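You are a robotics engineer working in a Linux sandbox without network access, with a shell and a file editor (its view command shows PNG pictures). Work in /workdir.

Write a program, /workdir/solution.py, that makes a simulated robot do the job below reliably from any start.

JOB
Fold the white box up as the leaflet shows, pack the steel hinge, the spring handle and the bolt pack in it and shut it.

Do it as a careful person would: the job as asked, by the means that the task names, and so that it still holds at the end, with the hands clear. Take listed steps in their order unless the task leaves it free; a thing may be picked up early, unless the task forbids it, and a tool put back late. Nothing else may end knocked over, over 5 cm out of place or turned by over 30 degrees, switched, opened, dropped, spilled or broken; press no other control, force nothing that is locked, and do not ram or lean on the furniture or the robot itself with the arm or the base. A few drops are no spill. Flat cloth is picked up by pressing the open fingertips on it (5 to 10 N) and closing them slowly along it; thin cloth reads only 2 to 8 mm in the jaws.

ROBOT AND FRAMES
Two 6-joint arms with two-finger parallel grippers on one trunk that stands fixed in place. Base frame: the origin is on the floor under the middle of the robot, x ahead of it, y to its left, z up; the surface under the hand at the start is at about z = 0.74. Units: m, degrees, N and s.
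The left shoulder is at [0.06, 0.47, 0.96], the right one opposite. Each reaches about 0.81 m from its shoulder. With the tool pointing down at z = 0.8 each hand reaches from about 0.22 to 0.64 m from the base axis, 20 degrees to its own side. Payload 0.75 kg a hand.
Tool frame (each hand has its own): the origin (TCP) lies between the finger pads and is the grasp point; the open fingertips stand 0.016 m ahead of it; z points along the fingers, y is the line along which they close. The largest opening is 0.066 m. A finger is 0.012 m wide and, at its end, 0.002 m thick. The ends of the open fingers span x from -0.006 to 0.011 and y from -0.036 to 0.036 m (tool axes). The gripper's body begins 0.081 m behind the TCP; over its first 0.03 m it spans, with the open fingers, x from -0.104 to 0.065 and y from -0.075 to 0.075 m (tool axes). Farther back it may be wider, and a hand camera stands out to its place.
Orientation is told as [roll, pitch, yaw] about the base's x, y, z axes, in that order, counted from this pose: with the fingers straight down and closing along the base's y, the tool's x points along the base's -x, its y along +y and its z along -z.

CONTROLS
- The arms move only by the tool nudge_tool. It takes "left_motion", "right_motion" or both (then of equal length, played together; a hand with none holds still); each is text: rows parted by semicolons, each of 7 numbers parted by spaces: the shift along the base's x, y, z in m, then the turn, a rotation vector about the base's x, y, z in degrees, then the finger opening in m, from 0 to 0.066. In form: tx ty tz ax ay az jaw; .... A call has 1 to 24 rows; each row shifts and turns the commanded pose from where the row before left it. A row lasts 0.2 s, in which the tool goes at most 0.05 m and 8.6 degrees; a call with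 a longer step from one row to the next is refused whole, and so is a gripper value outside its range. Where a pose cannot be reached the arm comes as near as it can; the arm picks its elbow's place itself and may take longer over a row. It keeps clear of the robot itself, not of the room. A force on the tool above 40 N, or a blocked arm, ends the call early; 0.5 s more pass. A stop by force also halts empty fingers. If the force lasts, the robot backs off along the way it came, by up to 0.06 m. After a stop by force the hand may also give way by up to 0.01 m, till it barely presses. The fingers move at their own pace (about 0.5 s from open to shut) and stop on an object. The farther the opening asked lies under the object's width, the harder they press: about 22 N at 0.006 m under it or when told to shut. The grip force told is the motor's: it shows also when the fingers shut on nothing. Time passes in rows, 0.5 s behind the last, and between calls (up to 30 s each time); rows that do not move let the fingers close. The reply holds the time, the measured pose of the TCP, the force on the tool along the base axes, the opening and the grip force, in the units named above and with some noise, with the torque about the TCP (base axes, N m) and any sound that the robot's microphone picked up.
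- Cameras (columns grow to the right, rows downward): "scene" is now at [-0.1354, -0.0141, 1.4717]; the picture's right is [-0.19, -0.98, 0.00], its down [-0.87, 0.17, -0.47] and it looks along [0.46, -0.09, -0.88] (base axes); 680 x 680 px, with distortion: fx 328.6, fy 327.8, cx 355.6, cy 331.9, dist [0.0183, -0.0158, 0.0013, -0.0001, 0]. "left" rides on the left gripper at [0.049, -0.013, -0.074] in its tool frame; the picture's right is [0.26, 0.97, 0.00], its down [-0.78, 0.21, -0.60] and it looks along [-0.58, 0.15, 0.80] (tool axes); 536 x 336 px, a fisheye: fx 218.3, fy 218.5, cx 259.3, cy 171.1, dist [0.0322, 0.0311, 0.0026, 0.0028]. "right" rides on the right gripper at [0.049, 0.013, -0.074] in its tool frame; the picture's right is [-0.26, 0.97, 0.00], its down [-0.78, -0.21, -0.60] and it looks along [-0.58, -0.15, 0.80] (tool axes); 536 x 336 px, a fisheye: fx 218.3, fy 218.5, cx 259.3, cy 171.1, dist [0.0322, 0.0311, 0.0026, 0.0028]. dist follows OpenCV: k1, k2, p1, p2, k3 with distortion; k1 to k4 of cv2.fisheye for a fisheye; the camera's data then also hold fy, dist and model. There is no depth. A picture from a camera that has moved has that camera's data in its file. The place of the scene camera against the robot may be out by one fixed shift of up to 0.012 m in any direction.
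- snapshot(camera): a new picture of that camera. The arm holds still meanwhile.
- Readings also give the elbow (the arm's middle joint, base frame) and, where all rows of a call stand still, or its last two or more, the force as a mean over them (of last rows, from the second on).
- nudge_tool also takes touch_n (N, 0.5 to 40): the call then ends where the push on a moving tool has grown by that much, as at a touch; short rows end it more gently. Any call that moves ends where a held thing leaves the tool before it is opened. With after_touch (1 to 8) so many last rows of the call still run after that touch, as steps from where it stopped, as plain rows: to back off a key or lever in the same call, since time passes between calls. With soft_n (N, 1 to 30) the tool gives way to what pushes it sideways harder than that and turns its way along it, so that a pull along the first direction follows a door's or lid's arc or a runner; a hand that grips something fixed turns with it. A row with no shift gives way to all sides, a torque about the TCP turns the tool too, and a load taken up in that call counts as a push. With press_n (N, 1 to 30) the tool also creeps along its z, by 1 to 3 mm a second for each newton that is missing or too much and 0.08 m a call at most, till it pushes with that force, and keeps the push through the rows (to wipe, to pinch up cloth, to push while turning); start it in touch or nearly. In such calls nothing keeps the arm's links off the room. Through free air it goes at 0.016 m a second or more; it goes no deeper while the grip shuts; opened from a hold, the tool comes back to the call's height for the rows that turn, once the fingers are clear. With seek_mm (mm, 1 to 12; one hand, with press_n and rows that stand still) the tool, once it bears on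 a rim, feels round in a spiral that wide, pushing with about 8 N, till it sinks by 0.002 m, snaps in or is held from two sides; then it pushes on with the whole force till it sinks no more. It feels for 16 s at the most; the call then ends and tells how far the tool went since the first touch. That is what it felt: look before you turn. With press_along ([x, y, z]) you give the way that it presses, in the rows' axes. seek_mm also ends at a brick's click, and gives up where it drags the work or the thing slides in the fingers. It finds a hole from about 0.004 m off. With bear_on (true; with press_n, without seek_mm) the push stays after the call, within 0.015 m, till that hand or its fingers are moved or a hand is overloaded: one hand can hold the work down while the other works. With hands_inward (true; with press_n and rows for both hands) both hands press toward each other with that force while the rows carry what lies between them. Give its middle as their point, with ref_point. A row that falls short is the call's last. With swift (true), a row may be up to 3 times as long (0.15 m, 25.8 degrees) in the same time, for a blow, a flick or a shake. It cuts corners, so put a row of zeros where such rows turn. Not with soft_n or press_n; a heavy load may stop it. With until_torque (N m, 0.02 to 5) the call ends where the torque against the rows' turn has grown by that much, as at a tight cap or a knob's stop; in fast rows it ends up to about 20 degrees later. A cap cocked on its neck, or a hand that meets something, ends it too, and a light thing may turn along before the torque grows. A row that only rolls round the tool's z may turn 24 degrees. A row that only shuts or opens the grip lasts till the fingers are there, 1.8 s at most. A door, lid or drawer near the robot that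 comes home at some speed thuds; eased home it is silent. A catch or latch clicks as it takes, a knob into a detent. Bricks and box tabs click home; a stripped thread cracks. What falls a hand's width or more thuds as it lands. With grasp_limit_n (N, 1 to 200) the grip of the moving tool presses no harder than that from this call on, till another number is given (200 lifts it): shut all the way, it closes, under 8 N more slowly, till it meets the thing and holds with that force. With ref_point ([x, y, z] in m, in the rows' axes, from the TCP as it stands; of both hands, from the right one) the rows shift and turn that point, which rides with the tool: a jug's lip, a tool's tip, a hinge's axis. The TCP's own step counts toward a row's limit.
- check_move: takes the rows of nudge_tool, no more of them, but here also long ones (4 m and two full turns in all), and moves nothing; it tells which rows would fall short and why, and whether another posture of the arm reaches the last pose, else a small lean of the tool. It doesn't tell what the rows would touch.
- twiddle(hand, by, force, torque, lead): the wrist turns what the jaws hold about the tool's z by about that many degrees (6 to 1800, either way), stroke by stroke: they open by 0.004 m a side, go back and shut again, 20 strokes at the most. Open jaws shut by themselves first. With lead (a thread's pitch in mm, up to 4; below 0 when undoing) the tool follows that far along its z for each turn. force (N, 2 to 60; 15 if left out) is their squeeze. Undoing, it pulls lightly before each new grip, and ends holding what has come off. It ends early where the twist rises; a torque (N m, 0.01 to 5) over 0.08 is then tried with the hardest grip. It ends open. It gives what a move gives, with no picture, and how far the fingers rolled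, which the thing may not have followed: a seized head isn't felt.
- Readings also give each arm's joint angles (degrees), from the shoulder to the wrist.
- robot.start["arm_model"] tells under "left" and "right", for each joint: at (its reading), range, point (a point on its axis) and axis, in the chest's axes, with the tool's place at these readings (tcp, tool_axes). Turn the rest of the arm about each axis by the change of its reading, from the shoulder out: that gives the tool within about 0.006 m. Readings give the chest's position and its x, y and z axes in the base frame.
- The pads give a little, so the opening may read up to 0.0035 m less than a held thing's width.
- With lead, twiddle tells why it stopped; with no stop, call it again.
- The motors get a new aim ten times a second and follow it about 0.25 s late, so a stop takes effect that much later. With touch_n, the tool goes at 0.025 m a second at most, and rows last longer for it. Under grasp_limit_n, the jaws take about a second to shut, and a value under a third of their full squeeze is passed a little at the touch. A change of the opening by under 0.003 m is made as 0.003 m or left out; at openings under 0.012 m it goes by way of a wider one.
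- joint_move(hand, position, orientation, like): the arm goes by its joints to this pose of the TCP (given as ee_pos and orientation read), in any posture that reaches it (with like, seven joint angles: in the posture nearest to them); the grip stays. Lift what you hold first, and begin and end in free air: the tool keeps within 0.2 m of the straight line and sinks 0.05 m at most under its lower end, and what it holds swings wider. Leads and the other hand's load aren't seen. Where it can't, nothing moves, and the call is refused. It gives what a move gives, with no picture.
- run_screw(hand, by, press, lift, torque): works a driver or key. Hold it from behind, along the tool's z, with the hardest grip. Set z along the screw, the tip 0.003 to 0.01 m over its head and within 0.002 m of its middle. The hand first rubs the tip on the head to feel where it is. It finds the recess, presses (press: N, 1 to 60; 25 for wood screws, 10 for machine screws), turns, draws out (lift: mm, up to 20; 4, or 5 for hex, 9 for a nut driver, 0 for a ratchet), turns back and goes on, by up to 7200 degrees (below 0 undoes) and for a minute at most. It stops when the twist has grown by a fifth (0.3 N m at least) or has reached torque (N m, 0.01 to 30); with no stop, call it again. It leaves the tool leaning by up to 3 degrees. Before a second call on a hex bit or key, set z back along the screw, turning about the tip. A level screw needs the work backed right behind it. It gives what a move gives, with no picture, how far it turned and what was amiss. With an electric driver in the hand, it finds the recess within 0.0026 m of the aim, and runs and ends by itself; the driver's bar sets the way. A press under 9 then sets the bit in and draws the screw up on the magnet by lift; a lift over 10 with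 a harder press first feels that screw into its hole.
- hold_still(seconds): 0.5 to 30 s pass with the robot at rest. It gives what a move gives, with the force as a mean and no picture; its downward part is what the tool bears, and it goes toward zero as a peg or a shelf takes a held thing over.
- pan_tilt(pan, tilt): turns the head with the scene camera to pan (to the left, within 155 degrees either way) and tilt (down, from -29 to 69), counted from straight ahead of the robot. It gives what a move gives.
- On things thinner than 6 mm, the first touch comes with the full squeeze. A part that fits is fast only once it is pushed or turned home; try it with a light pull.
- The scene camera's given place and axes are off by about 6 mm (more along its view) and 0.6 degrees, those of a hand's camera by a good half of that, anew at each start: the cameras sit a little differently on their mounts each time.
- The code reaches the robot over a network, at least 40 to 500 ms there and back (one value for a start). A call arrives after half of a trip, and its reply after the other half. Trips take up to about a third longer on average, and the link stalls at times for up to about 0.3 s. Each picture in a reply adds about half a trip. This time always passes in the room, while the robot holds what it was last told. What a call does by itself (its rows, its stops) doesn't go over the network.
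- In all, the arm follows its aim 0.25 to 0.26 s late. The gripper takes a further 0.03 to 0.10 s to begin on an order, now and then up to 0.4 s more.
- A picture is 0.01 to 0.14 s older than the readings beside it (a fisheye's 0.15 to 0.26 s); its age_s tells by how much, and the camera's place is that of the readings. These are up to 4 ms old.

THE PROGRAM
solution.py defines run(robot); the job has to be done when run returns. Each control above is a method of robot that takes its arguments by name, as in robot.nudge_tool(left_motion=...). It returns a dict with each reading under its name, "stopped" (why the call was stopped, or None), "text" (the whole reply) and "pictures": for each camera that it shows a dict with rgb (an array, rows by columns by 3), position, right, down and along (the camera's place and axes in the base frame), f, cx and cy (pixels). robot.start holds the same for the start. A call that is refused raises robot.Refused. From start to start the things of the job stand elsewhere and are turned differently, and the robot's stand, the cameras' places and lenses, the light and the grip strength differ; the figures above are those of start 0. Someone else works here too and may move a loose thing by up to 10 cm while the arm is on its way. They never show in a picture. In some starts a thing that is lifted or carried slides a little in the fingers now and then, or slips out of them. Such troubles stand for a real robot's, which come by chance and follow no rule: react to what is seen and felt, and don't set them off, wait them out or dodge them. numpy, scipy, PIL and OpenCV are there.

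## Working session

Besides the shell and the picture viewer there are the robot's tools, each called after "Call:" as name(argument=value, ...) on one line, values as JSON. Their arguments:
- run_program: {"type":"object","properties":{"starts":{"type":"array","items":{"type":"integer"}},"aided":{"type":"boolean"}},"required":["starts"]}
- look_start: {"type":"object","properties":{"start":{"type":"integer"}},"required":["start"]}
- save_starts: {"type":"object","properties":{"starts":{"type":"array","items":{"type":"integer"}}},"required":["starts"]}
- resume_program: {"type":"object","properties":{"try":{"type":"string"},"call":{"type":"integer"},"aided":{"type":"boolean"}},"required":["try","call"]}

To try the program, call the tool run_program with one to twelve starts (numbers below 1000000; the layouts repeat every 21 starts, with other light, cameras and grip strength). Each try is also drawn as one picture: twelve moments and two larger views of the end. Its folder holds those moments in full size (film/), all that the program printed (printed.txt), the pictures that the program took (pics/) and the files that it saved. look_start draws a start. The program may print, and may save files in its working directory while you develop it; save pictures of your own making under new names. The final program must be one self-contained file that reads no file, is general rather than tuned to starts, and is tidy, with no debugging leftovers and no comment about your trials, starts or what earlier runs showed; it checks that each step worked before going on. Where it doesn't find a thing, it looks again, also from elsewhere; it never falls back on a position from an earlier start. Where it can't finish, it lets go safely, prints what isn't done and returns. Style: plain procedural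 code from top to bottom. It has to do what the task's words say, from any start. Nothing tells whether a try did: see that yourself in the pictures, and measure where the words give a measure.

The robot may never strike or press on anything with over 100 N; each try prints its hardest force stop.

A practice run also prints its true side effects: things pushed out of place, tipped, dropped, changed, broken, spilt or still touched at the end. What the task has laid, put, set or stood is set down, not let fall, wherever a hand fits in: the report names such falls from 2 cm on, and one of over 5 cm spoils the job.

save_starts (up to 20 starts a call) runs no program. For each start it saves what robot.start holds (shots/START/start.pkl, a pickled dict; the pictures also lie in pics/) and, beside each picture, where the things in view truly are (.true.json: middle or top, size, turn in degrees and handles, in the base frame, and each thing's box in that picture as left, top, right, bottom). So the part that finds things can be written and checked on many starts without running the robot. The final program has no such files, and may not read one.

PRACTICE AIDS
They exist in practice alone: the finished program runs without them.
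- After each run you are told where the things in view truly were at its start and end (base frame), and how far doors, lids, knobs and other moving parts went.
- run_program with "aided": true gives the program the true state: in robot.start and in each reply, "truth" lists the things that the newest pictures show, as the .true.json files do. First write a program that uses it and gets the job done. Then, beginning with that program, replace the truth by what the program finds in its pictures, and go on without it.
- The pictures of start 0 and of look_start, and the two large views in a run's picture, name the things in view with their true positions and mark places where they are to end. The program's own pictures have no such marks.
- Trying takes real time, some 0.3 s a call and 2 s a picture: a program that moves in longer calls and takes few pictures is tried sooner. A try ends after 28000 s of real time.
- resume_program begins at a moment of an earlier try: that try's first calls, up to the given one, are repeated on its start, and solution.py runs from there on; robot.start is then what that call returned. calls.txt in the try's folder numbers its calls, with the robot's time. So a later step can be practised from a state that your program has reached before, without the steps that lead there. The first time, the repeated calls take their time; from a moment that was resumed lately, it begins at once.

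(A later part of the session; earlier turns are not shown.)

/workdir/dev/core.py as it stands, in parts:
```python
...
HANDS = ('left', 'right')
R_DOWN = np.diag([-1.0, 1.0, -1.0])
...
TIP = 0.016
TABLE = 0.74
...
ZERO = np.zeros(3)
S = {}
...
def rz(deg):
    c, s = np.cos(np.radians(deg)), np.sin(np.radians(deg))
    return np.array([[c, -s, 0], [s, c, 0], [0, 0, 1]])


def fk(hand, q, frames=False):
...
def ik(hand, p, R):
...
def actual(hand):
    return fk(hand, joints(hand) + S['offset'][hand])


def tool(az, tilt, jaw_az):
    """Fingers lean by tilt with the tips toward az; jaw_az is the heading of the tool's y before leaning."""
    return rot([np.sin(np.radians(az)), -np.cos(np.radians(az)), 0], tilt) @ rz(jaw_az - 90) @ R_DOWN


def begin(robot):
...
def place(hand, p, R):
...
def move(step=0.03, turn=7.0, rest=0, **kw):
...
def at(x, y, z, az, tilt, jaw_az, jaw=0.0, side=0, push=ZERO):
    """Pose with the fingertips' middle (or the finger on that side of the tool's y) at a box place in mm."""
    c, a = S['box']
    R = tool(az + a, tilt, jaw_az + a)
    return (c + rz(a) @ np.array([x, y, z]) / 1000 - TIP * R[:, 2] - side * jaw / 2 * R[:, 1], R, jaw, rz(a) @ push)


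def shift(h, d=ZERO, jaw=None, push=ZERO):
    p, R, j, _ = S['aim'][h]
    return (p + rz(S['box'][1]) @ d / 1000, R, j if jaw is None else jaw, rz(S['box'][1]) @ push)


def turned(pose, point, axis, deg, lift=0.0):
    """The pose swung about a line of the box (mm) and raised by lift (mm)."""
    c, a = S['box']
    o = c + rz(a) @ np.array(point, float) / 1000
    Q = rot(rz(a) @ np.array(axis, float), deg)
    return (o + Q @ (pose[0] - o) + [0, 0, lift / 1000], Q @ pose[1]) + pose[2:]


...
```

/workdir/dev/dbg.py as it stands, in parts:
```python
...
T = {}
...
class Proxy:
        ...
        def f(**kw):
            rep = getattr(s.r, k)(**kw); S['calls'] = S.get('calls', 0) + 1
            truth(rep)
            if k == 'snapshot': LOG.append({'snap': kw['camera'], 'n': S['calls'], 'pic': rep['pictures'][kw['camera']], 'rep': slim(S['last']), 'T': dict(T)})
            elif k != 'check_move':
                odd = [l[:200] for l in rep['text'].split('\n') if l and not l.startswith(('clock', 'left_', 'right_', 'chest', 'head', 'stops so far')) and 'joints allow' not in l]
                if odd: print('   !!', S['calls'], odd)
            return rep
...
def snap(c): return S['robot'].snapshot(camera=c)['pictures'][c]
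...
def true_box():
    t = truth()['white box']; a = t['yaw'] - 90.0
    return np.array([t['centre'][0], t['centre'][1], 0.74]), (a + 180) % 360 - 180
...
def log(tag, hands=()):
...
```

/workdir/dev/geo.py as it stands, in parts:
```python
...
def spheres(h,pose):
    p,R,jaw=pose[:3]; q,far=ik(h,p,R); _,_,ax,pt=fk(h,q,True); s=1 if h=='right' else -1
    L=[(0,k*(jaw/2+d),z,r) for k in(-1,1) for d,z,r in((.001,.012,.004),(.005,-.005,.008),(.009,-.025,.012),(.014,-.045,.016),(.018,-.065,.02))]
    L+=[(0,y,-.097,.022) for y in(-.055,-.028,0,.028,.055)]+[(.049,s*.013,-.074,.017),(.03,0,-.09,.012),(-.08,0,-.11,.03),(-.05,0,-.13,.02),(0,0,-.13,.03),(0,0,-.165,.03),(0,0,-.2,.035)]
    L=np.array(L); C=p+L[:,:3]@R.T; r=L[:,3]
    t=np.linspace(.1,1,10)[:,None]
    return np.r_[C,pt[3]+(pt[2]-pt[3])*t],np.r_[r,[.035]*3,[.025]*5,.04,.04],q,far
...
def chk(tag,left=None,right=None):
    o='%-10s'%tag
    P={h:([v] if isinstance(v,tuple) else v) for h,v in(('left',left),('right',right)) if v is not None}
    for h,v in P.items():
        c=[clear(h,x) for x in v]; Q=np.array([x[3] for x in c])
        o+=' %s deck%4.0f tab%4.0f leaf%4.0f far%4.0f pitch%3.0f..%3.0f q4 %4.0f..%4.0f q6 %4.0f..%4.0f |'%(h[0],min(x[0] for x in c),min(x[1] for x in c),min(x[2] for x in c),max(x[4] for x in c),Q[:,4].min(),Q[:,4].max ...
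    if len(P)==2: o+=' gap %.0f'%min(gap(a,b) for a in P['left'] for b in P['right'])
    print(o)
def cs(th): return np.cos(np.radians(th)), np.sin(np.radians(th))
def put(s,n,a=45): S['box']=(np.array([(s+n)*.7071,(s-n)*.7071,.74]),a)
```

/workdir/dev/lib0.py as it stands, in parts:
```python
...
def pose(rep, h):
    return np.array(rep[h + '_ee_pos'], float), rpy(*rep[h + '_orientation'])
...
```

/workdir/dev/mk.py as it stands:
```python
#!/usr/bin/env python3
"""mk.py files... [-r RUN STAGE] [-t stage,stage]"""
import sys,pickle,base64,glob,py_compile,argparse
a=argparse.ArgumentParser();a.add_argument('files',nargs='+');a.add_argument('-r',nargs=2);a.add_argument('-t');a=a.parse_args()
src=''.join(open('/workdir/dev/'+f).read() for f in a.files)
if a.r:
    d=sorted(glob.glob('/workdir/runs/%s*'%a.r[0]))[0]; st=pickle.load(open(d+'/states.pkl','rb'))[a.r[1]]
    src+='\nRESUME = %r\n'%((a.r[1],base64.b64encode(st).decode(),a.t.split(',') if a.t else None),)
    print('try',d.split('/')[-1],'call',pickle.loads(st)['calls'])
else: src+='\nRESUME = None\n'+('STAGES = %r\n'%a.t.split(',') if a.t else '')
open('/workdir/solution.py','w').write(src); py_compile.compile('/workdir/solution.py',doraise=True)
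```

```bash
cd /workdir/dev; cat > e5.py <<'E'

DOWN = [0, 0, -1]
def wait(s): S['last'] = S['robot'].hold_still(seconds=s)
def look(): S['box'] = true_box()
def lane(s, n, z=0): return np.array([(s + n) * 0.7071, (s - n) * 0.7071, TABLE + z])
def swing(h, pose, floor=0.0):
    """Waypoints from the present aim to a pose, evenly in the joints and no lower than both ends."""
    a = S['aim'][h]; q0, q1 = ik(h, *a[:2])[0], ik(h, *pose[:2])[0]
    n = int(np.abs(q1 - q0).max() / 15) + 1; path = []
    for s in np.linspace(0, 1, n + 1)[1:-1]:
        p, R = fk(h, q0 + (q1 - q0) * s)
        p[2] = max(p[2], a[0][2] + (pose[0][2] - a[0][2]) * s)
        path.append((p, R, pose[2], ZERO))
    return path + [pose]
def go(**kw): return move(**{h: swing(h, p) for h, p in kw.items()}, step=0.04, turn=8)
def lift(h, d=(0, 0, 40)):
    move(**{h: shift(h, np.array(d, float))}, step=0.015); p, R = actual(h); place(h, p + [0, 0, 0.003], R)
def hold(h, H, F=8):
    move(**{h: [H(25), H(6)]}, step=0.012); move(**{h: H(6)}, rest=3, press_n=F, press_along=DOWN, bear_on=True)
def setup():
    begin(S['robot']); snap('scene'); look()
    S['offset'] = {'left': np.array([-0.5, 0.11, -0.25, 0.51, 1.72, -0.79]), 'right': np.array([-1.05, 0.69, -0.82, 2.19, 1.36, -2.05])}
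    for h in HANDS: S['aim'][h] = actual(h) + (S['aim'][h][2], ZERO)
    S['edge'] = 0.195
    move(left=(np.array([0.36, 0.28, 0.92]), R_DOWN, 0.06, ZERO))
def tow(c, a, y=-47, t0=14, t1=30):
    look(); c0, a0 = S['box']
    H = lambda x, z, t=t0: at(x, y, z, 0, t, 0, 0.03, -1)
    go(right=H(62, 30)); move(right=H(62, 5), step=0.01)
    move(right=[H(62, 5), H(92, 5)], step=0.004, press_n=5, press_along=DOWN); log('slot', 'r')
    path = []; start = c0 + rz(a0) @ [0.018, 0, 0]
    for s in np.linspace(0, 1, 9)[1:]:
        S['box'] = (start + (c - start) * s, a0 + (a - a0) * s); path.append(H(75, 5, t0 + (t1 - t0) * s))
    move(right=path, step=0.01, turn=3, press_n=5, press_along=DOWN); log('towed', 'r')
    lift('right', (-10, 0, 40)); log('off', 'r')
def bring():
    tow(lane(0.31, S['edge'] + 0.06), 45); look()
def side1():
    R = lambda y, z, t=55: at(-35, y, z, 90, t, 90, 0.0)
    LP = lambda z: at(20, 122, z, -90, 15, 0, 0.0)
    go(left=LP(60), right=R(-165, 60)); move(left=LP(12), right=R(-165, 6), step=0.015)
    for z in (-5,):
        move(left=LP(z), step=0.005); log('tilt', 'l'); print(T['left side']['centre'])
    move(right=[R(-120, 6)], step=0.01); log('under', 'r')
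    HL = lambda z: at(30, -10, z, -90, 15, 0, 0.0)
    move(left=[LP(30), HL(45)], step=0.015); log('free'); hold('left', HL); log('hold', 'l')
    arc = lambda th: R(-86.5 - 42 * cs(th)[0], 1.5 + 42 * cs(th)[1], max(25, 55 - th / 3))
    move(right=[arc(th) for th in range(20, 131, 10)], step=0.01); wait(8); log('top', 'lr'); snap('scene')
    move(right=[arc(th) for th in range(130, 49, -10)] + [R(-125, 80, 25)], step=0.012); lift('left', (0, 0, 70)); log('rest')
STAGES = ['setup', 'bring', 'side1']
E
cat > g2.py <<'E'
from geo import *
put(.31,.255)
R = lambda y, z, t=55,ja=90: at(-35, y, z, 90, t, ja, 0.0)
for ja in (90,0,180):
  arc = lambda th: R(-86.5 - 42 * cs(th)[0], 1.5 + 42 * cs(th)[1], max(25, 55 - th / 3),ja)
  chk('side1',at(30, -10, 3, -90, 15, 0, 0.0),[R(-165,6,55,ja)]+[arc(t) for t in range(20,131,10)])
  chk('side1',at(45, 0, 3, -110, 25, -20, 0.0),[R(-165,6,55,ja)]+[arc(t) for t in range(20,131,10)])
chk('tow',None,at(75,-47,3,0,30,0,.03,-1))
E
python3 g2.py
```

```text
side1      l deck 167 tab  60 leaf 341 far 500 pitch 39.. 39 q4   -2..  -2 q6    5..   5 | r deck 141 tab   4 leaf  63 far 614 pitch 73..102 q4   26..  51 q6  -24.. -12 | gap 0
side1      l deck 160 tab  47 leaf 367 far 460 pitch 24.. 24 q4   22..  22 q6  -40.. -40 | r deck 141 tab   4 leaf  63 far 614 pitch 73..102 q4   26..  51 q6  -24.. -12 | gap 32
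side1      l deck 167 tab  60 leaf 341 far 500 pitch 39.. 39 q4   -2..  -2 q6    5..   5 | r deck 141 tab -17 leaf  50 far 614 pitch 73..102 q4   26..  51 q6   66..  78 | gap 2
side1      l deck 160 tab  47 leaf 367 far 460 pitch 24.. 24 q4   22..  22 q6  -40.. -40 | r deck 141 tab -17 leaf  50 far 614 pitch 73..102 q4   26..  51 q6   66..  78 | gap 24
side1      l deck 167 tab  60 leaf 341 far 500 pitch 39.. 39 q4   -2..  -2 q6    5..   5 | r deck 141 tab   0 leaf  63 far 614 pitch 73..102 q4   26..  51 q6 -114..-102 | gap 2
side1      l deck 160 tab  47 leaf 367 far 460 pitch 24.. 24 q4   22..  22 q6  -40.. -40 | r deck 141 tab   0 leaf  63 far 614 pitch 73..102 q4   26..  51 q6 -114..-102 | gap 23
tow        r deck 163 tab  59 leaf 264 far 585 pitch 43.. 43 q4   -5..  -5 q6  100.. 100 |
```

```bash
cd /workdir/dev; cat > g2.py <<'E'
from geo import *
put(.31,.255)
for az in (50,65):
 for ja in (az,az+90):
  R = lambda y, z, t=48: at(-35, y, z, az, t, ja, 0.0)
  arc = lambda th: R(-86.5 - 42 * cs(th)[0], 1.5 + 42 * cs(th)[1], max(25, 48 - th / 4))
  chk('side1',at(45, 0, 3, -100, 20, -10, 0.0),[R(-165,6)]+[arc(t) for t in range(20,131,10)])
for x in (20,40):
 for ja,sd in ((-90,-1),(90,1)):
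  arc=lambda th:at(x,86.5+42*cs(th)[0],42*cs(th)[1],-90,25,ja,.06,sd)
  chk('+Y',[at(x,160,-12,-90,25,ja,.06,sd)]+[arc(t) for t in range(-15,136,15)],at(-45,0,3,20,20,110,.0))
 for az,t in ((-90,20),(-120,25),(-90,30)):
  arc=lambda th:at(x,86.5+42*cs(th)[0],42*cs(th)[1],az,t,az+90,.0)
  chk('+Yc',[at(x,160,-12,az,t,az+90,.0)]+[arc(t) for t in range(-15,136,15)],at(-45,0,3,20,20,110,.0))
ear=lambda sx,sy,th,az,t,ja:at(sx*(78.3+38*cs(th)[0]),sy*(91-38*cs(th)[1]),30,az,t,ja,0)
chk('RF',[ear(1,1,t,-90,10,0) for t in range(-25,136,16)],at(-110,-30,3,0,10,90,.0))
chk('LF',[ear(1,-1,t,-90,22,0) for t in range(-25,136,16)],at(-110,-30,3,0,10,90,.0))
chk('LB',at(110,10,3,-100,15,0,.0),[ear(-1,-1,t,0,5,90) for t in range(-25,151,16)])
chk('RB',at(110,10,3,-100,15,0,.0),[ear(-1,1,t,20,10,110) for t in range(-25,151,16)])
for hx in (-30,-45):
 HR=at(hx,-20,3,10,28,100,0)
 chk('hookF',[at(170,y,z,-90,25,0,.06,-1) for y,z in((100,-12),(70,-12))]+[at(81.5+88*cs(t)[0],50,88*cs(t)[1],-90,20,0,.06,-1) for t in (20,50)],HR)
 chk('roll',[at(x,y,z,-90,15,0,.05,-1) for x,y,z in((120,30,80),(83,10,90),(60,0,85),(45,0,60))],HR)
E
python3 g2.py
```

```text
side1      l deck 163 tab  54 leaf 363 far 472 pitch 29.. 29 q4    6..   6 q6  -14.. -14 | r deck 175 tab  19 leaf 103 far 507 pitch 44.. 50 q4   28..  66 q6  -27..  21 | gap 26
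side1      l deck 163 tab  54 leaf 363 far 472 pitch 29.. 29 q4    6..   6 q6  -14.. -14 | r deck 169 tab  13 leaf 121 far 507 pitch 44.. 50 q4   28..  66 q6 -117.. -69 | gap 11
side1      l deck 163 tab  54 leaf 363 far 472 pitch 29.. 29 q4    6..   6 q6  -14.. -14 | r deck 185 tab  19 leaf 100 far 537 pitch 55.. 65 q4   28..  55 q6  -26..   7 | gap 27
side1      l deck 163 tab  54 leaf 363 far 472 pitch 29.. 29 q4    6..   6 q6  -14.. -14 | r deck 184 tab  13 leaf 100 far 537 pitch 55.. 65 q4   28..  55 q6 -116.. -83 | gap 15
+Y         l deck  21 tab  58 leaf 388 far 427 pitch  4.. 22 q4  -53..  -7 q6  -78.. -30 | r deck 101 tab  54 leaf 326 far 495 pitch 33.. 33 q4    6..   6 q6  -13.. -13 | gap -12
+Y         l deck  49 tab  58 leaf 388 far 427 pitch  4.. 22 q4  -53..  -7 q6  102.. 150 | r deck 101 tab  54 leaf 326 far 495 pitch 33.. 33 q4    6..   6 q6  -13.. -13 | gap -12
+Yc        l deck  32 tab  39 leaf 426 far 417 pitch  6.. 25 q4  -28..  -5 q6   10..  35 | r deck 101 tab  54 leaf 326 far 495 pitch 33.. 33 q4    6..   6 q6  -13.. -13 | gap -14
+Yc        l deck  33 tab  32 leaf 429 far 409 pitch 12.. 24 q4   32..  86 q6 -114.. -57 | r deck 101 tab  54 leaf 326 far 495 pitch 33.. 33 q4    6..   6 q6  -13.. -13 | gap -12
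+Yc        l deck  20 tab  24 leaf 430 far 383 pitch  4.. 13 q4 -159.. -22 q6   28.. 167 | r deck 101 tab  54 leaf 326 far 495 pitch 33.. 33 q4    6..   6 q6  -13.. -13 | gap 1
+Y         l deck  34 tab  58 leaf 388 far 425 pitch  3.. 21 q4  -41..  -4 q6  -83.. -45 | r deck 101 tab  54 leaf 326 far 495 pitch 33.. 33 q4    6..   6 q6  -13.. -13 | gap 7
+Y         l deck  63 tab  58 leaf 388 far 425 pitch  3.. 21 q4  -41..  -4 q6   97.. 135 | r deck 101 tab  54 leaf 326 far 495 pitch 33.. 33 q4    6..   6 q6  -13.. -13 | gap 2
+Yc        l deck  46 tab  39 leaf 426 far 415 pitch  5.. 24 q4  -18..  -3 q6    6..  22 | r deck 101 tab  54 leaf 326 far 495 pitch 33.. 33 q4    6..   6 q6  -13.. -13 | gap 3
+Yc        l deck  47 tab  32 leaf 429 far 410 pitch 14.. 25 q4   33..  83 q6 -114.. -61 | r deck 101 tab  54 leaf 326 far 495 pitch 33.. 33 q4    6..   6 q6  -13.. -13 | gap 1
+Yc        l deck  34 tab  24 leaf 430 far 381 pitch  2.. 13 q4 -168.. -13 q6   17.. 173 | r deck 101 tab  54 leaf 326 far 495 pitch 33.. 33 q4    6..   6 q6  -13.. -13 | gap 14
RF         l deck 140 tab  93 leaf 441 far 455 pitch 34.. 41 q4   -0..   2 q6   -9..   2 | r deck  90 tab  66 leaf 309 far 461 pitch 39.. 39 q4   -3..  -3 q6   13..  13 | gap 54
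LF         l deck 211 tab  78 leaf 325 far 573 pitch 37.. 50 q4   -1..   3 q6   -7..   2 | r deck  90 tab  66 leaf 309 far 461 pitch 39.. 39 q4   -3..  -3 q6   13..  13 | gap -1
LB         l deck 213 tab  61 leaf1000 far 483 pitch 37.. 37 q4    7..   7 q6  -12.. -12 | r deck 126 tab  98 leaf 248 far 533 pitch 48.. 59 q4   -1..  -0 q6    2..   8 | gap 44
RB         l deck 213 tab  61 leaf1000 far 483 pitch 37.. 37 q4    7..   7 q6  -12.. -12 | r deck  14 tab  93 leaf 393 far 541 pitch 46.. 55 q4   -1..   0 q6   -2..   6 | gap 39
hookF      l deck 196 tab  32 leaf1000 far 441 pitch 13.. 33 q4    9..  44 q6  -62.. -20 | r deck 115 tab  42 leaf 306 far 478 pitch 20.. 20 q4    0..   0 q6   -0..  -0 | gap 119
roll       l deck 197 tab 117 leaf 388 far 495 pitch 44.. 48 q4    0..   4 q6  -12..  -1 | r deck 115 tab  42 leaf 306 far 478 pitch 20.. 20 q4    0..   0 q6   -0..  -0 | gap 9
hookF      l deck 196 tab  32 leaf1000 far 441 pitch 13.. 33 q4    9..  44 q6  -62.. -20 | r deck 105 tab  42 leaf 306 far 463 pitch 18.. 18 q4   -0..  -0 q6    1..   1 | gap 131
roll       l deck 197 tab 117 leaf 388 far 495 pitch 44.. 48 q4    0..   4 q6  -12..  -1 | r deck 105 tab  42 leaf 306 far 463 pitch 18.. 18 q4   -0..  -0 q6    1..   1 | gap 18
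```

```bash
cd /workdir/dev; cat > opt.py <<'E'
from geo import *
from scipy.optimize import differential_evolution, minimize
def P(x,y,z,lx,ly,ja,jaw=0.,side=0): return at(x,y,z,np.degrees(np.arctan2(ly,lx)),np.hypot(lx,ly),ja,jaw,side)
def margins(left,right):
    m=[];sp={}
    for h,v in (('left',left),('right',right)):
        if not v: continue
        sp[h]=[spheres(h,x) for x in v]
        for C,r,q,far in sp[h]:
            d=np.hypot(np.maximum(C[:,0]-.18,0),np.maximum(abs(C[:,2]-.82)-.013,0))
            n=(C[:,0]-C[:,1])*.707; s=(C[:,0]+C[:,1])*.707
            leaf=np.where((s<.40)&(C[:,2]<1.04),(.62+(C[:,2]-.74)*.4-n)*.93-r,1).min()
            tab=np.where(n+r>.18,C[:,2]-r-.74,1)[10:].min()
            m+=[(d-r).min()*1000,tab*1000+20,leaf*1000,(.606-far)*1000+15,(q[4]-10)*2.5,(115-q[4])*2.5,(175-abs(q[5]))*1.5,(120-abs(q[3]))]
    if len(sp)==2:
        A=np.concatenate([x[0] for x in sp['left']]);ra=np.concatenate([x[1] for x in sp['left']]);B=np.concatenate([x[0] for x in sp['right']]);rb=np.concatenate([x[1] for x in sp['right']])
        m.append((np.linalg.norm(A[:,None]-B,axis=2)-ra[:,None]-rb).min()*1000)
    return np.array(m)
def best(tag,f,bounds,cap=45,reg=None,tries=5):
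    b=np.array(bounds,float); rng=np.random.default_rng(0)
    def cost(u):
        v=b[:,0]+(b[:,1]-b[:,0])*u; m=margins(*f(*v))
        return np.log(np.exp(-np.minimum(m,cap+20)/5).sum())*5+(reg(*v) if reg else 0)
    U=rng.random((150,len(b))); U=U[np.argsort([cost(u) for u in U])[:tries]]
    R=sorted((minimize(cost,u,bounds=[(0,1)]*len(b),method='L-BFGS-B',options=dict(maxiter=25,eps=1e-3)) for u in U),key=lambda r:r.fun)
    for r in R[:2]:
        v=b[:,0]+(b[:,1]-b[:,0])*r.x; L,Rr=f(*v); print(tag,v,'min %.0f'%margins(L,Rr).min()); chk('',L or None,Rr or None)
E
cat > g3.py <<'E'
from opt import *
put(.31,.26)
arc=lambda th,sy,r=42:(sy*(86.5+r*cs(th)[0]),1.5+r*cs(th)[1])
best('+Y',lambda x,lx,ly1,hx,hy,hlx,hly,hja:([P(x,*arc(t,1),lx,-25+(ly1+25)*(t+15)/150,90,.04,1) for t in(-15,30,90,135)],[P(hx,hy,3,hlx,hly,hja)]),[(-20,55),(-35,35),(-35,-10),(-60,60),(-30,30),(-10,40),(-25,20),(0,200)])
best('+Y',lambda x,lx,ly1,hx,hy,hlx,hly,hja:([P(x,*arc(t,1),lx,-25+(ly1+25)*(t+15)/150,-90,.04,-1) for t in(-15,30,90,135)],[P(hx,hy,3,hlx,hly,hja)]),[(-20,55),(-35,35),(-35,-10),(-60,60),(-30,30),(-10,40),(-25,20),(0,200)])
best('-Y',lambda x,lx,ly1,ja,hx,hy,hlx,hly,hja:([P(hx,hy,3,hlx,hly,hja)],[P(x,*arc(t,-1),lx,42+(ly1-42)*(t-6)/130,ja) for t in(6,50,90,135)]),[(-55,20),(0,30),(15,35),(30,200),(-60,60),(-30,30),(-30,30),(-35,0),(-100,100)])
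ear=lambda sx,sy,th:(sx*(78.3+38*cs(th)[0]),sy*(91-38*cs(th)[1]),30)
for sy in (1,-1):
  best('F%d'%sy,lambda lx,ly,ja,hx,hy,hlx,hly,hja:([P(*ear(1,sy,t),lx,ly,ja) for t in(-25,30,90,135)],[P(hx,hy,3,hlx,hly,hja)]),[(-15,15),(-25,15),(-100,100),(-170,-95),(-50,50),(-10,30),(-20,20),(0,200)])
  best('B%d'%sy,lambda lx,ly,ja,hx,hy,hlx,hly,hja:([P(hx,hy,3,hlx,hly,hja)],[P(*ear(-1,sy,t),lx,ly,ja) for t in(-25,30,90,150)]),[(-15,15),(-15,15),(0,200),(95,180),(-40,40),(-20,20),(-30,20),(-100,100)])
best('front',lambda lx0,lx,ly,hx,hy,hlx,hly,hja:([P(170,70,-12,lx0,-28,0,.06,-1)]+[P(x,y,z,lx,ly,0,j,-1) for x,y,z,j in((83,10,90,.06),(45,0,56,.045))],[P(hx,hy,3,hlx,hly,hja)]),[(-25,25),(-15,5),(-20,10),(-45,0),(-50,50),(0,45),(-20,20),(0,200)])
E
time python3 g3.py
```

```text
+Y [ 55. -28. -10. -40.   8.  27. -15. 153.] min 44
           l deck 129 tab  32 leaf1000 far 486 pitch 34.. 54 q4   37..  76 q6    8..  57 | r deck  66 tab  49 leaf 366 far 495 pitch 37.. 37 q4  -42.. -42 q6  -11.. -11 | gap 70
+Y [ 55. -28. -10. -49.   6.  20.  -7. 159.] min 44
           l deck 129 tab  32 leaf1000 far 486 pitch 34.. 54 q4   37..  76 q6    8..  57 | r deck  78 tab  65 leaf 353 far 498 pitch 37.. 37 q4  -20.. -20 q6  -38.. -38 | gap 65
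+Y [ 55.  21. -23. -49. -30.  10.  20.  82.] min 38
           l deck  38 tab  47 leaf 401 far 437 pitch 27.. 35 q4  -72.. -46 q6  -43.. -12 | r deck 157 tab  66 leaf 262 far 516 pitch 49.. 49 q4   27..  27 q6   -7..  -7 | gap 47
+Y [ 55. -15. -10. -48. -27.  10.  12.   6.] min 18
           l deck  88 tab  43 leaf 454 far 478 pitch 18.. 47 q4   21..  71 q6 -163..-109 | r deck 153 tab  79 leaf 252 far 514 pitch 46.. 46 q4   15..  15 q6   79..  79 | gap 67
-Y [-55.   4.  27. 126.  60.   8. -22. -22.  19.] min 60
           l deck 193 tab  51 leaf1000 far 469 pitch 36.. 36 q4   46..  46 q6  -26.. -26 | r deck 188 tab  40 leaf 136 far 555 pitch 62.. 75 q4   31..  43 q6  -70.. -55 | gap 79
-Y [-45.   8.  27. 122.  41.  22. -19. -17. -77.] min 59
           l deck 170 tab  46 leaf 382 far 469 pitch 37.. 37 q4   35..  35 q6 -109..-109 | r deck 192 tab  39 leaf 136 far 554 pitch 59.. 72 q4   33..  45 q6  -67.. -53 | gap 67
F1 [  -5.   -8.   93. -128.  -24.   -0.   16.   45.] min 74
           l deck 152 tab 108 leaf 439 far 469 pitch 40.. 46 q4    7..   9 q6   78..  88 | r deck 103 tab  79 leaf 269 far 475 pitch 51.. 51 q4   20..  20 q6   36..  36 | gap 87
F1 [  10.   -2.   -5. -151.  -43.   -9.    3.   38.] min 68
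           l deck 140 tab  99 leaf 379 far 492 pitch 48.. 56 q4  -13.. -12 q6    1..   8 | r deck  97 tab  81 leaf 271 far 488 pitch 62.. 62 q4    5..   5 q6   56..  56 | gap 68
B1 [  1.  15. 196. 149.   8.  -1.  -5.  67.] min 51
           l deck 244 tab  76 leaf1000 far 532 pitch 57.. 57 q4    2..   2 q6   57..  57 | r deck  51 tab  87 leaf 366 far 566 pitch 54.. 67 q4   16..  18 q6 -102.. -97 | gap 75
B1 [  1.  15. 196. 161.  20. -11. -18.  34.] min 51
           l deck 247 tab  66 leaf1000 far 482 pitch 38.. 38 q4   25..  25 q6   -1..  -1 | r deck  51 tab  87 leaf 366 far 566 pitch 54.. 67 q4   16..  18 q6 -102.. -97 | gap 94
F-1 [  14.  -25.  100. -135.  -50.   11.   20.  155.] min 54
           l deck 192 tab  82 leaf 301 far 567 pitch 36.. 45 q4  -26.. -19 q6  111.. 124 | r deck 103 tab  50 leaf 263 far 426 pitch 36.. 36 q4   35..  35 q6  -94.. -94 | gap 72
F-1 [  14.  -25.  100. -146.    8.    8.   19.   32.] min 54
           l deck 192 tab  82 leaf 301 far 567 pitch 36.. 45 q4  -26.. -19 q6  111.. 124 | r deck  66 tab  71 leaf 280 far 428 pitch 36.. 36 q4   32..  32 q6   40..  40 | gap 70
B-1 [  2.  -9.  13. 161.  26.  -4. -15. -45.] min 66
           l deck 227 tab  59 leaf1000 far 480 pitch 38.. 38 q4   12..  12 q6  -67.. -67 | r deck 133 tab  94 leaf 243 far 555 pitch 55.. 68 q4  -11.. -10 q6   88..  92 | gap 66
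B-1 [  6.  12. 165. 110.  20. -17.  -9. -21.] min 82
           l deck 228 tab  62 leaf1000 far 509 pitch 52.. 52 q4   23..  23 q6  -46.. -46 | r deck 141 tab  89 leaf 228 far 533 pitch 48.. 59 q4   15..  17 q6  -90.. -82 | gap 94
front [-20. -15.   0. -40.  -0.  28. -18. 137.] min 61
           l deck 231 tab  17 leaf 381 far 556 pitch 36.. 77 q4   15..  59 q6  -77.. -11 | r deck  67 tab  46 leaf 361 far 495 pitch 38.. 38 q4  -45.. -45 q6    8..   8 | gap 67
front [-20. -15. -16. -43. -50.  12.  17.  71.] min 61
           l deck 210 tab  17 leaf 382 far 495 pitch 36.. 51 q4   24..  59 q6  -77.. -22 | r deck 166 tab  68 leaf 251 far 512 pitch 46.. 46 q4   24..  24 q6    4..   4 | gap 73
real	0m17.747s
user	0m27.893s
sys	0m0.052s
```

```bash
cd /workdir/dev; cat > g3.py <<'E'
from opt import *
put(.31,.26)
arc=lambda th,sy,r=42:(sy*(86.5+r*cs(th)[0]),1.5+r*cs(th)[1])
best('+Y',lambda x,lx,ly1,hx,hy,hlx,hly,hja:([P(x,*arc(t,1),lx,-25+(ly1+25)*(t+15)/150,90,.04,1) for t in(-15,30,90,135)],[P(x+hx,hy,3,hlx,hly,hja)]),[(0,45),(-25,-10),(-25,-10),(-55,0),(-10,30),(-10,35),(-25,20),(0,200)])
best('-Y',lambda x,lx,ly1,ja,hx,hy,hlx,hly,hja:([P(x+hx,hy,3,hlx,hly,hja)],[P(x,*arc(t,-1),lx,42+(ly1-42)*(t-6)/130,ja) for t in(6,50,90,135)]),[(-45,20),(0,30),(15,35),(30,200),(0,55),(-30,0),(-30,30),(-35,0),(-100,100)])
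E
time python3 g3.py
```

```text
+Y [ 45. -25. -11. -55. -10.  21.  20.   6.] min 43
           l deck 118 tab  39 leaf 391 far 477 pitch 30.. 50 q4   35..  77 q6    9..  59 | r deck 165 tab  58 leaf 248 far 515 pitch 36.. 36 q4   32..  32 q6   64..  64 | gap 59
+Y [ 45. -25. -12. -55. -10.  21.  20.   6.] min 43
           l deck 118 tab  39 leaf 391 far 476 pitch 30.. 50 q4   36..  77 q6    9..  58 | r deck 165 tab  58 leaf 248 far 515 pitch 36.. 36 q4   32..  32 q6   64..  64 | gap 60
-Y [-15.  16.  29. 112.  55.  -2. -19. -19. -78.] min 55
           l deck 184 tab  45 leaf 360 far 485 pitch 37.. 37 q4   35..  35 q6 -109..-109 | r deck 204 tab  35 leaf 135 far 556 pitch 52.. 66 q4   39..  50 q6  -63.. -50 | gap 66
-Y [-23.  16.  32. 112.  48. -12. -24. -22.  96.] min 55
           l deck 186 tab  45 leaf 351 far 485 pitch 36.. 36 q4   46..  46 q6   55..  55 | r deck 203 tab  35 leaf 135 far 548 pitch 52.. 65 q4   43..  51 q6  -64.. -54 | gap 65
real	0m6.690s
user	0m9.990s
sys	0m0.020s
```

```bash
cd /workdir/dev; python3 - <<'E'
s=open('core.py').read()
a=s.index('def at('); b=s.index('def shift(')
s=s[:a]+'''def at(x, y, z, lean, heading, jaw=0.0, side=0):
    """Pose with the fingertips' middle (or the finger on that side of the tool's y) at a box place in mm."""
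    c, a = S['box']
    R = tool(np.degrees(np.arctan2(lean[1], lean[0])) + a, np.hypot(*lean), heading + a)
    return (c + rz(a) @ np.array([x, y, z]) / 1000 - TIP * R[:, 2] - side * jaw / 2 * R[:, 1], R, jaw, ZERO)


'''+s[b:]
open('core.py','w').write(s)
s=open('opt.py').read().replace("return at(x,y,z,np.degrees(np.arctan2(ly,lx)),np.hypot(lx,ly),ja,jaw,side)","return at(x,y,z,(lx,ly),ja,jaw,side)")
open('opt.py','w').write(s)
s=open('e5.py').read()
s=s[:s.index('def tow(')]+'''def tow(c, a, y=-47, t0=14, t1=30):
    look(); c0, a0 = S['box']
    H = lambda x, z, t=t0: at(x, y, z, (t, 0), 0, 0.03, -1)
    go(right=H(62, 30)); move(right=H(62, 5), step=0.01)
    move(right=[H(62, 5), H(92, 5)], step=0.004, press_n=5, press_along=DOWN); log('slot', 'r')
    path = []; start = c0 + rz(a0) @ [0.018, 0, 0]
    for s in np.linspace(0, 1, 9)[1:]:
        S['box'] = (start + (c - start) * s, a0 + (a - a0) * s); path.append(H(75, 5, t0 + (t1 - t0) * s))
    move(right=path, step=0.01, turn=3, press_n=5, press_along=DOWN); log('towed', 'r')
    lift('right', (-10, 0, 40)); log('off', 'r')
def bring():
    tow(lane(0.31, S['edge'] + 0.065), 45); look()
def arc(th, sy, r=42): return sy * (86.5 + r * cs(th)[0]), 1.5 + r * cs(th)[1]
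def side1():
    R = lambda y, z, ly=42: at(-20, y, z, (16, ly), 112)
    LP = lambda z: at(25, 124, z, (-15, -10), 90)
    go(left=LP(60), right=R(-165, 60)); move(left=LP(12), right=R(-165, 7), step=0.015)
    move(left=LP(-5), step=0.005); log('tilt', 'l'); print(T['left side']['centre'])
    move(right=[R(-120, 7)], step=0.01); log('under', 'r')
    HL = lambda z: at(28, -12, z, (-22, -20), 96)
    move(left=[LP(30), HL(45)], step=0.015); log('free'); hold('left', HL, 10); log('hold', 'l')
    A = lambda th: R(*arc(th, -1), 42 - th / 12)
    move(right=[A(th) for th in range(20, 131, 10)], step=0.01); wait(8); log('top', 'lr'); snap('scene')
    move(right=[A(th) for th in range(130, 49, -10)] + [R(-125, 90, 30)], step=0.012); lift('left', (0, 0, 70)); log('rest')
def side2():
    look()
    L = lambda y, z, ly=-25: at(45, y, z, (-25, ly), 90, 0.04, 1)
    HR = lambda z: at(-10, -10, z, (21, 20), 6)
    go(left=L(165, 80)); go(right=HR(90)); move(left=L(165, -14), step=0.02); hold('right', HR, 10); log('hold', 'r')
    A = lambda th: L(*arc(th, 1), -25 + max(th, 0) / 10)
    move(left=[A(th) for th in range(-20, 131, 10)], step=0.01); wait(8); log('top', 'lr'); snap('scene')
    move(left=[A(th) for th in range(130, 49, -10)] + [L(125, 90, -12)], step=0.012); lift('right', (0, 0, 80)); log('rest')
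def ear(h, sx, sy, lean, heading, top):
    E = lambda th, z=30, r=38: at(sx * (78.3 + r * cs(th)[0]), sy * (91 - r * cs(th)[1]), z, lean, heading)
    go(**{h: E(-45, 85, 48)}); move(**{h: [E(-45, 30, 48)] + [E(th) for th in np.linspace(-20, top, 11)]}, step=0.012); log('ear', h[0])
    move(**{h: [E(th) for th in np.linspace(top, 45, 5)] + [E(45, 85)]}, step=0.015); log('rest')
def ears_front():
    look(); HR = lambda z: at(-125, -30, z, (8, 19), 32)
    go(right=HR(85)); hold('right', HR)
    ear('left', 1, 1, (-5, -8), 93, 125); ear('left', 1, -1, (10, -25), 100, 125)
    lift('right', (0, 0, 80))
def ears_back():
    look(); HL = lambda z: at(125, 10, z, (-15, -12), 50)
    go(left=HL(85)); hold('left', HL)
    ear('right', -1, -1, (5, 10), 160, 140); ear('right', -1, 1, (1, 12), 180, 140)
    lift('left', (0, 0, 80)); snap('scene')
STAGES = ['setup', 'bring', 'side1', 'side2', 'ears_front', 'ears_back']
'''
open('e5.py','w').write(s)
E
./mk.py core.py dbg.py e5.py
```

```text
(no output)
```

Call:
run_program(starts=[5], aided=true)

```text
start 5: the program ran to its end; ended at 136 s after 57 calls; force stops 0; side effects: none; picture: runs/026_start5/film.png
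truly, at the start (base frame, m): white box middle [0.398, -0.147, 0.742], turned 136.0 degrees; steel hinge middle [0.549, 0.127, 0.749], turned -122.0 degrees; white box inside top [0.397, -0.148, 0.743], turned 136.0 degrees; spring handle middle [0.584, 0.012, 0.752], turned -151.0 degrees; bolt pack middle [0.63, -0.174, 0.75], turned -111.0 degrees; white box left back ear middle [0.404, -0.303, 0.741], turned to 0.0 degrees (shut 90.0, open 0.0); white box left side middle [0.479, -0.226, 0.742], turned to 0.0 degrees (shut 90.0, open 0.0); white box back wall middle [0.322, -0.225, 0.741], turned to 0.0 degrees (shut 90.0, open 0.0); white box left lid wing middle [0.322, -0.372, 0.741], turned to 0.0 degrees (shut 90.0, open 0.0); leaflet middle [0.504, -0.495, 0.873], turned -136.0 degrees; white box lid middle [0.251, -0.298, 0.741], turned to 0.0 degrees (shut 90.0, open 0.0); white box right front ear middle [0.392, 0.009, 0.742], turned to -0.0 degrees (shut 90.0, open 0.0); white box right side middle [0.317, -0.068, 0.742], turned to -0.0 degrees (shut 90.0, open 0.0); white box left front ear middle [0.554, -0.149, 0.742], turned to -0.0 degrees (shut 90.0, open 0.0); white box right back ear middle [0.242, -0.145, 0.741], turned to 0.0 degrees (shut 90.0, open 0.0); white box front wall middle [0.474, -0.07, 0.742], turned to -0.0 degrees (shut 90.0, open 0.0)
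truly, at the end (base frame, m): white box middle [0.435, 0.001, 0.742], turned 139.0 degrees; steel hinge middle [0.585, 0.181, 0.749], turned -123.0 degrees; white box inside top [0.434, 0.0, 0.743], turned 139.0 degrees; spring handle middle [0.634, 0.085, 0.752], turned 112.0 degrees; white box right back ear middle [0.294, -0.019, 0.767], turned to 1.0 degrees (shut 90.0, open 0.0); white box wall top middle [0.526, 0.105, 0.742], turned to 0.3 degrees (shut 90.0, open 0.0); white box front wall middle [0.506, 0.082, 0.742], turned to 0.0 degrees (shut 90.0, open 0.0); white box inner wall middle [0.545, 0.127, 0.742], turned to -0.2 degrees (shut 90.0, open 0.0); white box right front ear middle [0.436, 0.143, 0.767], turned to 0.9 degrees (shut 90.0, open 0.0); white box right side middle [0.365, 0.062, 0.767], turned to 75.0 degrees (shut 90.0, open 0.0); white box back wall middle [0.364, -0.081, 0.742], turned to -0.1 degrees (shut 90.0, open 0.0); white box right lid wing middle [0.216, -0.093, 0.742], turned to 0.1 degrees (shut 90.0, open 0.0); white box left front ear middle [0.591, 0.008, 0.742], turned to 0.8 degrees (shut 90.0, open 0.0); white box lid middle [0.296, -0.158, 0.741], turned to 0.1 degrees (shut 90.0, open 0.0); white box left side middle [0.52, -0.074, 0.742], turned to 0.4 degrees (shut 90.0, open 0.0); white box left back ear middle [0.449, -0.154, 0.742], turned to 1.0 degrees (shut 90.0, open 0.0)
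truly, parts that move: white box left back ear turns from 90 (shut) to 0 (open) degrees: 0 at the start, 0 to 1.2 on the way, 1 at the end; white box left side turns from 90 (shut) to 0 (open) degrees: 0 at the start, 0 to 0.4 on the way, 0.4 at the end; white box back wall turns from 90 (shut) to 0 (open) degrees: 0 at the start, -0.3 to 0.6 on the way, -0.1 at the end; white box left lid wing turns from 90 (shut) to 0 (open) degrees: 0 at the start, 0 to 0.1 on the way, 0.1 at the end; white box lid turns from 90 (shut) to 0 (open) degrees: 0 at the start, 0 to 0.2 on the way, 0.1 at the end; white box right front ear turns from 90 (shut) to 0 (open) degrees: -0 at the start, -0 to 1.5 on the way, 0.9 at the end; white box right side turns from 90 (shut) to 0 (open) degrees: -0 at the start, -2.8 to 127.7 on the way, 75 at the end; white box left front ear turns from 90 (shut) to 0 (open) degrees: -0 at the start, -0 to 0.8 on the way, 0.8 at the end
  7 slot    s197 n389 a47 | | r 86,-46,4 e -1,-2,-5 F -9,1,6 j30
  8 towed   s308 n288 a49 | | r 89,-40,5 e 0,-14,-8 F -13,-3,8 j30
 10 off     s296 n279 a50 | | r 84,-35,30 e -1,1,-5 F -4,-1,0 j30
 13 tilt    s296 n278 a50 TILT9 |RS-3 | l 23,121,-4 e -1,-1,1 F 1,4,4 j0
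[0.492, -0.059, 0.773]
 14 under   s296 n278 a50 TILT9 |RS-3 | r -24,-130,2 e -4,-8,-5 F 10,-6,-4 j0
 15 free    s294 n262 a50 |RS-1
 17 hold    s294 n263 a50 |RS-1 | l 27,-35,4 e -2,-7,-2 F 2,9,11 j0
 19 top     s294 n264 a50 |RS-1 | l 27,-36,5 e -2,-9,-2 F 0,6,11 j0 | r -21,-74,28 e -1,0,-5 F 6,-2,-2 j0
 23 rest    s294 n263 a50 |RS-1
 28 hold    s299 n262 a50 |RS-1 | r -12,-10,0 e 2,-0,-6 F -9,-1,13 j0
 30 top     s303 n267 a49 |RS128 | l 38,44,40 e 1,-2,2 F 0,7,2 j40 | r -12,-10,0 e 5,-4,-6 F -8,-2,12 j0
 34 rest    s301 n267 a49 |RS75
 39 ear     s305 n284 a43 |RS111 RF2 LB1 | l 51,81,31 e 6,-2,1 F 1,-5,-2 j0
 40 rest    s308 n286 a42 TILT1 |RS75 RF2 LB1
 42 ear     s308 n286 a42 |RS75 RF2 LB1 | l 56,-36,32 e 0,-2,2 F 0,9,1 j0
 43 rest    s308 n286 a42 |RS75 RF2 LB1
 50 ear     s306 n289 a42 |RS75 RF2 LB1 | r -52,-65,27 e -2,-0,-3 F -7,-1,2 j0
 51 rest    s306 n289 a42 |RS75 RF2 LB1
 53 ear     s310 n302 a46 |RS110 RB1 LB1 | r -52,89,27 e -3,5,-3 F -9,-0,1 j0
 54 rest    s308 n308 a49 |RS75 RB1 LB1
```

```bash
cd /workdir/dev; cat >> core.py <<'E'


def grip_side(th, x, lean, jaw=0.0, r=16, rise=0.0, flip=0):
    """The hand on the left side wall when that stands at th degrees."""
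    return turned(at(x, -86.5, 1.5 + r, (lean, 0), 90 + flip, jaw), (0, -86.5, 1.5), (-1, 0, 0), th - 90, rise)


def grip_ear(sx, sy, phi, flip, jaw=0.0, z=30, r=27, side=87):
    pose = turned(at(sx * (78.3 + r), sy * 86.5, z, (0, 0), 90 + flip, jaw), (sx * 78.3, sy * 86.5, 0), (0, 0, -sx * sy), phi)
    return turned(pose, (0, sy * 86.5, 1.5), (sy, 0, 0), side - 90)
E
cat > g3.py <<'E'
from opt import *
for s0,a in ((.24,45),(.24,60),(.28,45),(.28,55),(.22,70)):
  put(s0,.265,a); print(s0,a)
  for x,l in ((-30,15),(-30,25),(-50,20)):
    chk('%d %d'%(x,l),at(70,110,-5,(-15,-10),90),[grip_side(42,x,l,.066,16,18)]); chk('',None,[grip_side(t,x,l) for t in (42,60,90,110,135)])
for s0,n0,a in ((.29,.265,75),(.27,.265,80)):
  put(s0,n0,a); print(s0,a)
  chk('carry',None,grip_side(90,-30,20))
  for sx,sy,h in ((1,1,'left'),(1,-1,'left'),(-1,1,'right'),(-1,-1,'right')):
    for f in (0,180): chk('%d %d %d'%(sx,sy,f),**{h:[grip_ear(sx,sy,t,f) for t in range(0,151,25)]})
E
python3 g3.py
```

```text
0.24 45
-30 15     l deck  94 tab  64 leaf 448 far 408 pitch 32.. 32 q4   29..  29 q6   68..  68 | r deck 191 tab  40 leaf 151 far 469 pitch 61.. 61 q4   60..  60 q6  -51.. -51 | gap 183
           r deck  59 tab  22 leaf 144 far 484 pitch 32.. 62 q4  -56..  61 q6  -52..  51 |
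-30 25     l deck  94 tab  64 leaf 448 far 408 pitch 32.. 32 q4   29..  29 q6   68..  68 | r deck 176 tab  36 leaf 156 far 434 pitch 53.. 53 q4   74..  74 q6  -63.. -63 | gap 184
           r deck  40 tab  18 leaf 150 far 449 pitch 16.. 54 q4  -69..  76 q6  -66..  64 |
-50 20     l deck  94 tab  64 leaf 448 far 408 pitch 32.. 32 q4   29..  29 q6   68..  68 | r deck 169 tab  38 leaf 153 far 433 pitch 56.. 56 q4   68..  68 q6  -60.. -60 | gap 197
           r deck  41 tab  20 leaf 146 far 448 pitch 22.. 57 q4  -63..  69 q6  -62..  60 |
0.24 60
-30 15     l deck  45 tab  64 leaf 469 far 384 pitch 23.. 23 q4   26..  26 q6   89..  89 | r deck 226 tab  40 leaf 138 far 538 pitch 78.. 78 q4   50..  50 q6  -46.. -46 | gap 183
           r deck  63 tab  22 leaf 131 far 540 pitch 34.. 77 q4  -67..  50 q6  -47..  48 |
-30 25     l deck  45 tab  64 leaf 469 far 384 pitch 23.. 23 q4   26..  26 q6   89..  89 | r deck 221 tab  36 leaf 135 far 505 pitch 67.. 67 q4   59..  59 q6  -56.. -56 | gap 184
           r deck  50 tab  18 leaf 128 far 507 pitch 20.. 67 q4  -85..  60 q6  -57..  65 |
-50 20     l deck  45 tab  64 leaf 469 far 384 pitch 23.. 23 q4   26..  26 q6   89..  89 | r deck 216 tab  38 leaf 131 far 505 pitch 71.. 71 q4   54..  54 q6  -54.. -54 | gap 197
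           r deck  50 tab  20 leaf 124 far 507 pitch 25.. 70 q4  -78..  55 q6  -55..  60 |
0.28 45
-30 15     l deck 123 tab  64 leaf 456 far 409 pitch 34.. 34 q4   29..  29 q6   62..  62 | r deck 220 tab  40 leaf 151 far 507 pitch 64.. 64 q4   58..  58 q6  -43.. -43 | gap 183
           r deck  80 tab  22 leaf 144 far 521 pitch 38.. 65 q4  -54..  59 q6  -45..  44 |
-30 25     l deck 123 tab  64 leaf 456 far 409 pitch 34.. 34 q4   29..  29 q6   62..  62 | r deck 204 tab  36 leaf 156 far 472 pitch 54.. 54 q4   71..  71 q6  -56.. -56 | gap 184
           r deck  60 tab  18 leaf 150 far 486 pitch 22.. 55 q4  -66..  72 q6  -58..  56 |
-50 20     l deck 123 tab  64 leaf 456 far 409 pitch 34.. 34 q4   29..  29 q6   62..  62 | r deck 198 tab  38 leaf 153 far 470 pitch 58.. 58 q4   65..  65 q6  -53.. -53 | gap 197
           r deck  59 tab  20 leaf 146 far 484 pitch 27.. 59 q4  -61..  67 q6  -55..  53 |
0.28 55
-30 15     l deck  89 tab  64 leaf 466 far 389 pitch 27.. 27 q4   30..  30 q6   74..  74 | r deck 221 tab  40 leaf 140 far 554 pitch 76.. 76 q4   51..  51 q6  -40.. -40 | gap 183
           r deck  83 tab  22 leaf 134 far 556 pitch 41.. 75 q4  -59..  52 q6  -41..  41 |
-30 25     l deck  89 tab  64 leaf 466 far 389 pitch 27.. 27 q4   30..  30 q6   74..  74 | r deck 234 tab  36 leaf 140 far 519 pitch 65.. 65 q4   61..  61 q6  -50.. -50 | gap 184
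           r deck  67 tab  18 leaf 133 far 521 pitch 25.. 64 q4  -75..  62 q6  -52..  56 |
-50 20     l deck  89 tab  64 leaf 466 far 389 pitch 27.. 27 q4   30..  30 q6   74..  74 | r deck 230 tab  38 leaf 137 far 519 pitch 69.. 69 q4   57..  57 q6  -49.. -49 | gap 197
           r deck  66 tab  20 leaf 130 far 521 pitch 30.. 68 q4  -69..  57 q6  -50..  52 |
0.22 70
-30 15     l deck   2 tab  64 leaf 474 far 383 pitch 19.. 19 q4   15..  15 q6  117.. 117 | r deck 213 tab  40 leaf 139 far 564 pitch 87.. 87 q4   45..  45 q6  -47.. -47 | gap 183
           r deck  59 tab  22 leaf 132 far 565 pitch 28.. 87 q4  -78..  45 q6  -50..  52 |
-30 25     l deck   2 tab  64 leaf 474 far 383 pitch 19.. 19 q4   15..  15 q6  117.. 117 | r deck 222 tab  36 leaf 130 far 532 pitch 77.. 77 q4   53..  53 q6  -55.. -55 | gap 184
           r deck  50 tab  18 leaf 123 far 534 pitch 13.. 76 q4 -101..  54 q6  -60..  73 |
-50 20     l deck   2 tab  64 leaf 474 far 383 pitch 19.. 19 q4   15..  15 q6  117.. 117 | r deck 215 tab  38 leaf 126 far 533 pitch 81.. 81 q4   49..  49 q6  -54.. -54 | gap 197
           r deck  50 tab  20 leaf 119 far 535 pitch 18.. 80 q4  -92..  49 q6  -58..  66 |
0.29 75
carry      r deck 205 tab  68 leaf 236 far 533 pitch 45.. 45 q4   15..  15 q6  -41.. -41 |
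1 1 0      l deck  85 tab 102 leaf 401 far 463 pitch 44.. 50 q4   -3..  -2 q6  -18.. 128 |
1 1 180    l deck  77 tab 102 leaf 427 far 463 pitch 44.. 50 q4   -3..  -2 q6 -175.. 162 |
1 -1 0     l deck 158 tab 102 leaf 314 far 602 pitch 77.. 89 q4    1..   1 q6 -168.. 166 |
1 -1 180   l deck 158 tab 104 leaf 314 far 602 pitch 77.. 89 q4    1..   1 q6  -66..  89 |
-1 1 0     r deck  41 tab 102 leaf 354 far 515 pitch 52.. 60 q4   -4..  -3 q6 -161.. -10 |
-1 1 180   r deck  41 tab 102 leaf 330 far 515 pitch 52.. 60 q4   -4..  -3 q6   19.. 170 |
-1 -1 0    r deck 191 tab 104 leaf 219 far 576 pitch 66.. 76 q4    3..   3 q6  -34.. 120 |
-1 -1 180  r deck 159 tab 102 leaf 219 far 576 pitch 66.. 76 q4    3..   3 q6 -162.. 172 |
0.27 80
carry      r deck 198 tab  68 leaf 238 far 525 pitch 45.. 45 q4   17..  17 q6  -48.. -48 |
1 1 0      l deck  62 tab 102 leaf 402 far 467 pitch 45.. 51 q4   -3..  -3 q6  -10.. 137 |
1 1 180    l deck  59 tab 102 leaf 429 far 467 pitch 45.. 51 q4   -3..  -3 q6 -166.. 170 |
1 -1 0     l deck 177 tab 102 leaf 320 far 594 pitch 74.. 84 q4    2..   2 q6 -161.. 173 |
1 -1 180   l deck 177 tab 104 leaf 320 far 594 pitch 74.. 84 q4    2..   2 q6  -59..  96 |
-1 1 0     r deck  36 tab 102 leaf 345 far 490 pitch 48.. 56 q4   -4..  -3 q6 -165.. -15 |
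-1 1 180   r deck  36 tab 102 leaf 319 far 490 pitch 48.. 56 q4   -4..  -3 q6   15.. 165 |
-1 -1 0    r deck 185 tab 104 leaf 219 far 565 pitch 65.. 73 q4    3..   3 q6  -40.. 115 |
-1 -1 180  r deck 154 tab 102 leaf 215 far 565 pitch 65.. 73 q4    3..   3 q6 -167.. 167 |
```

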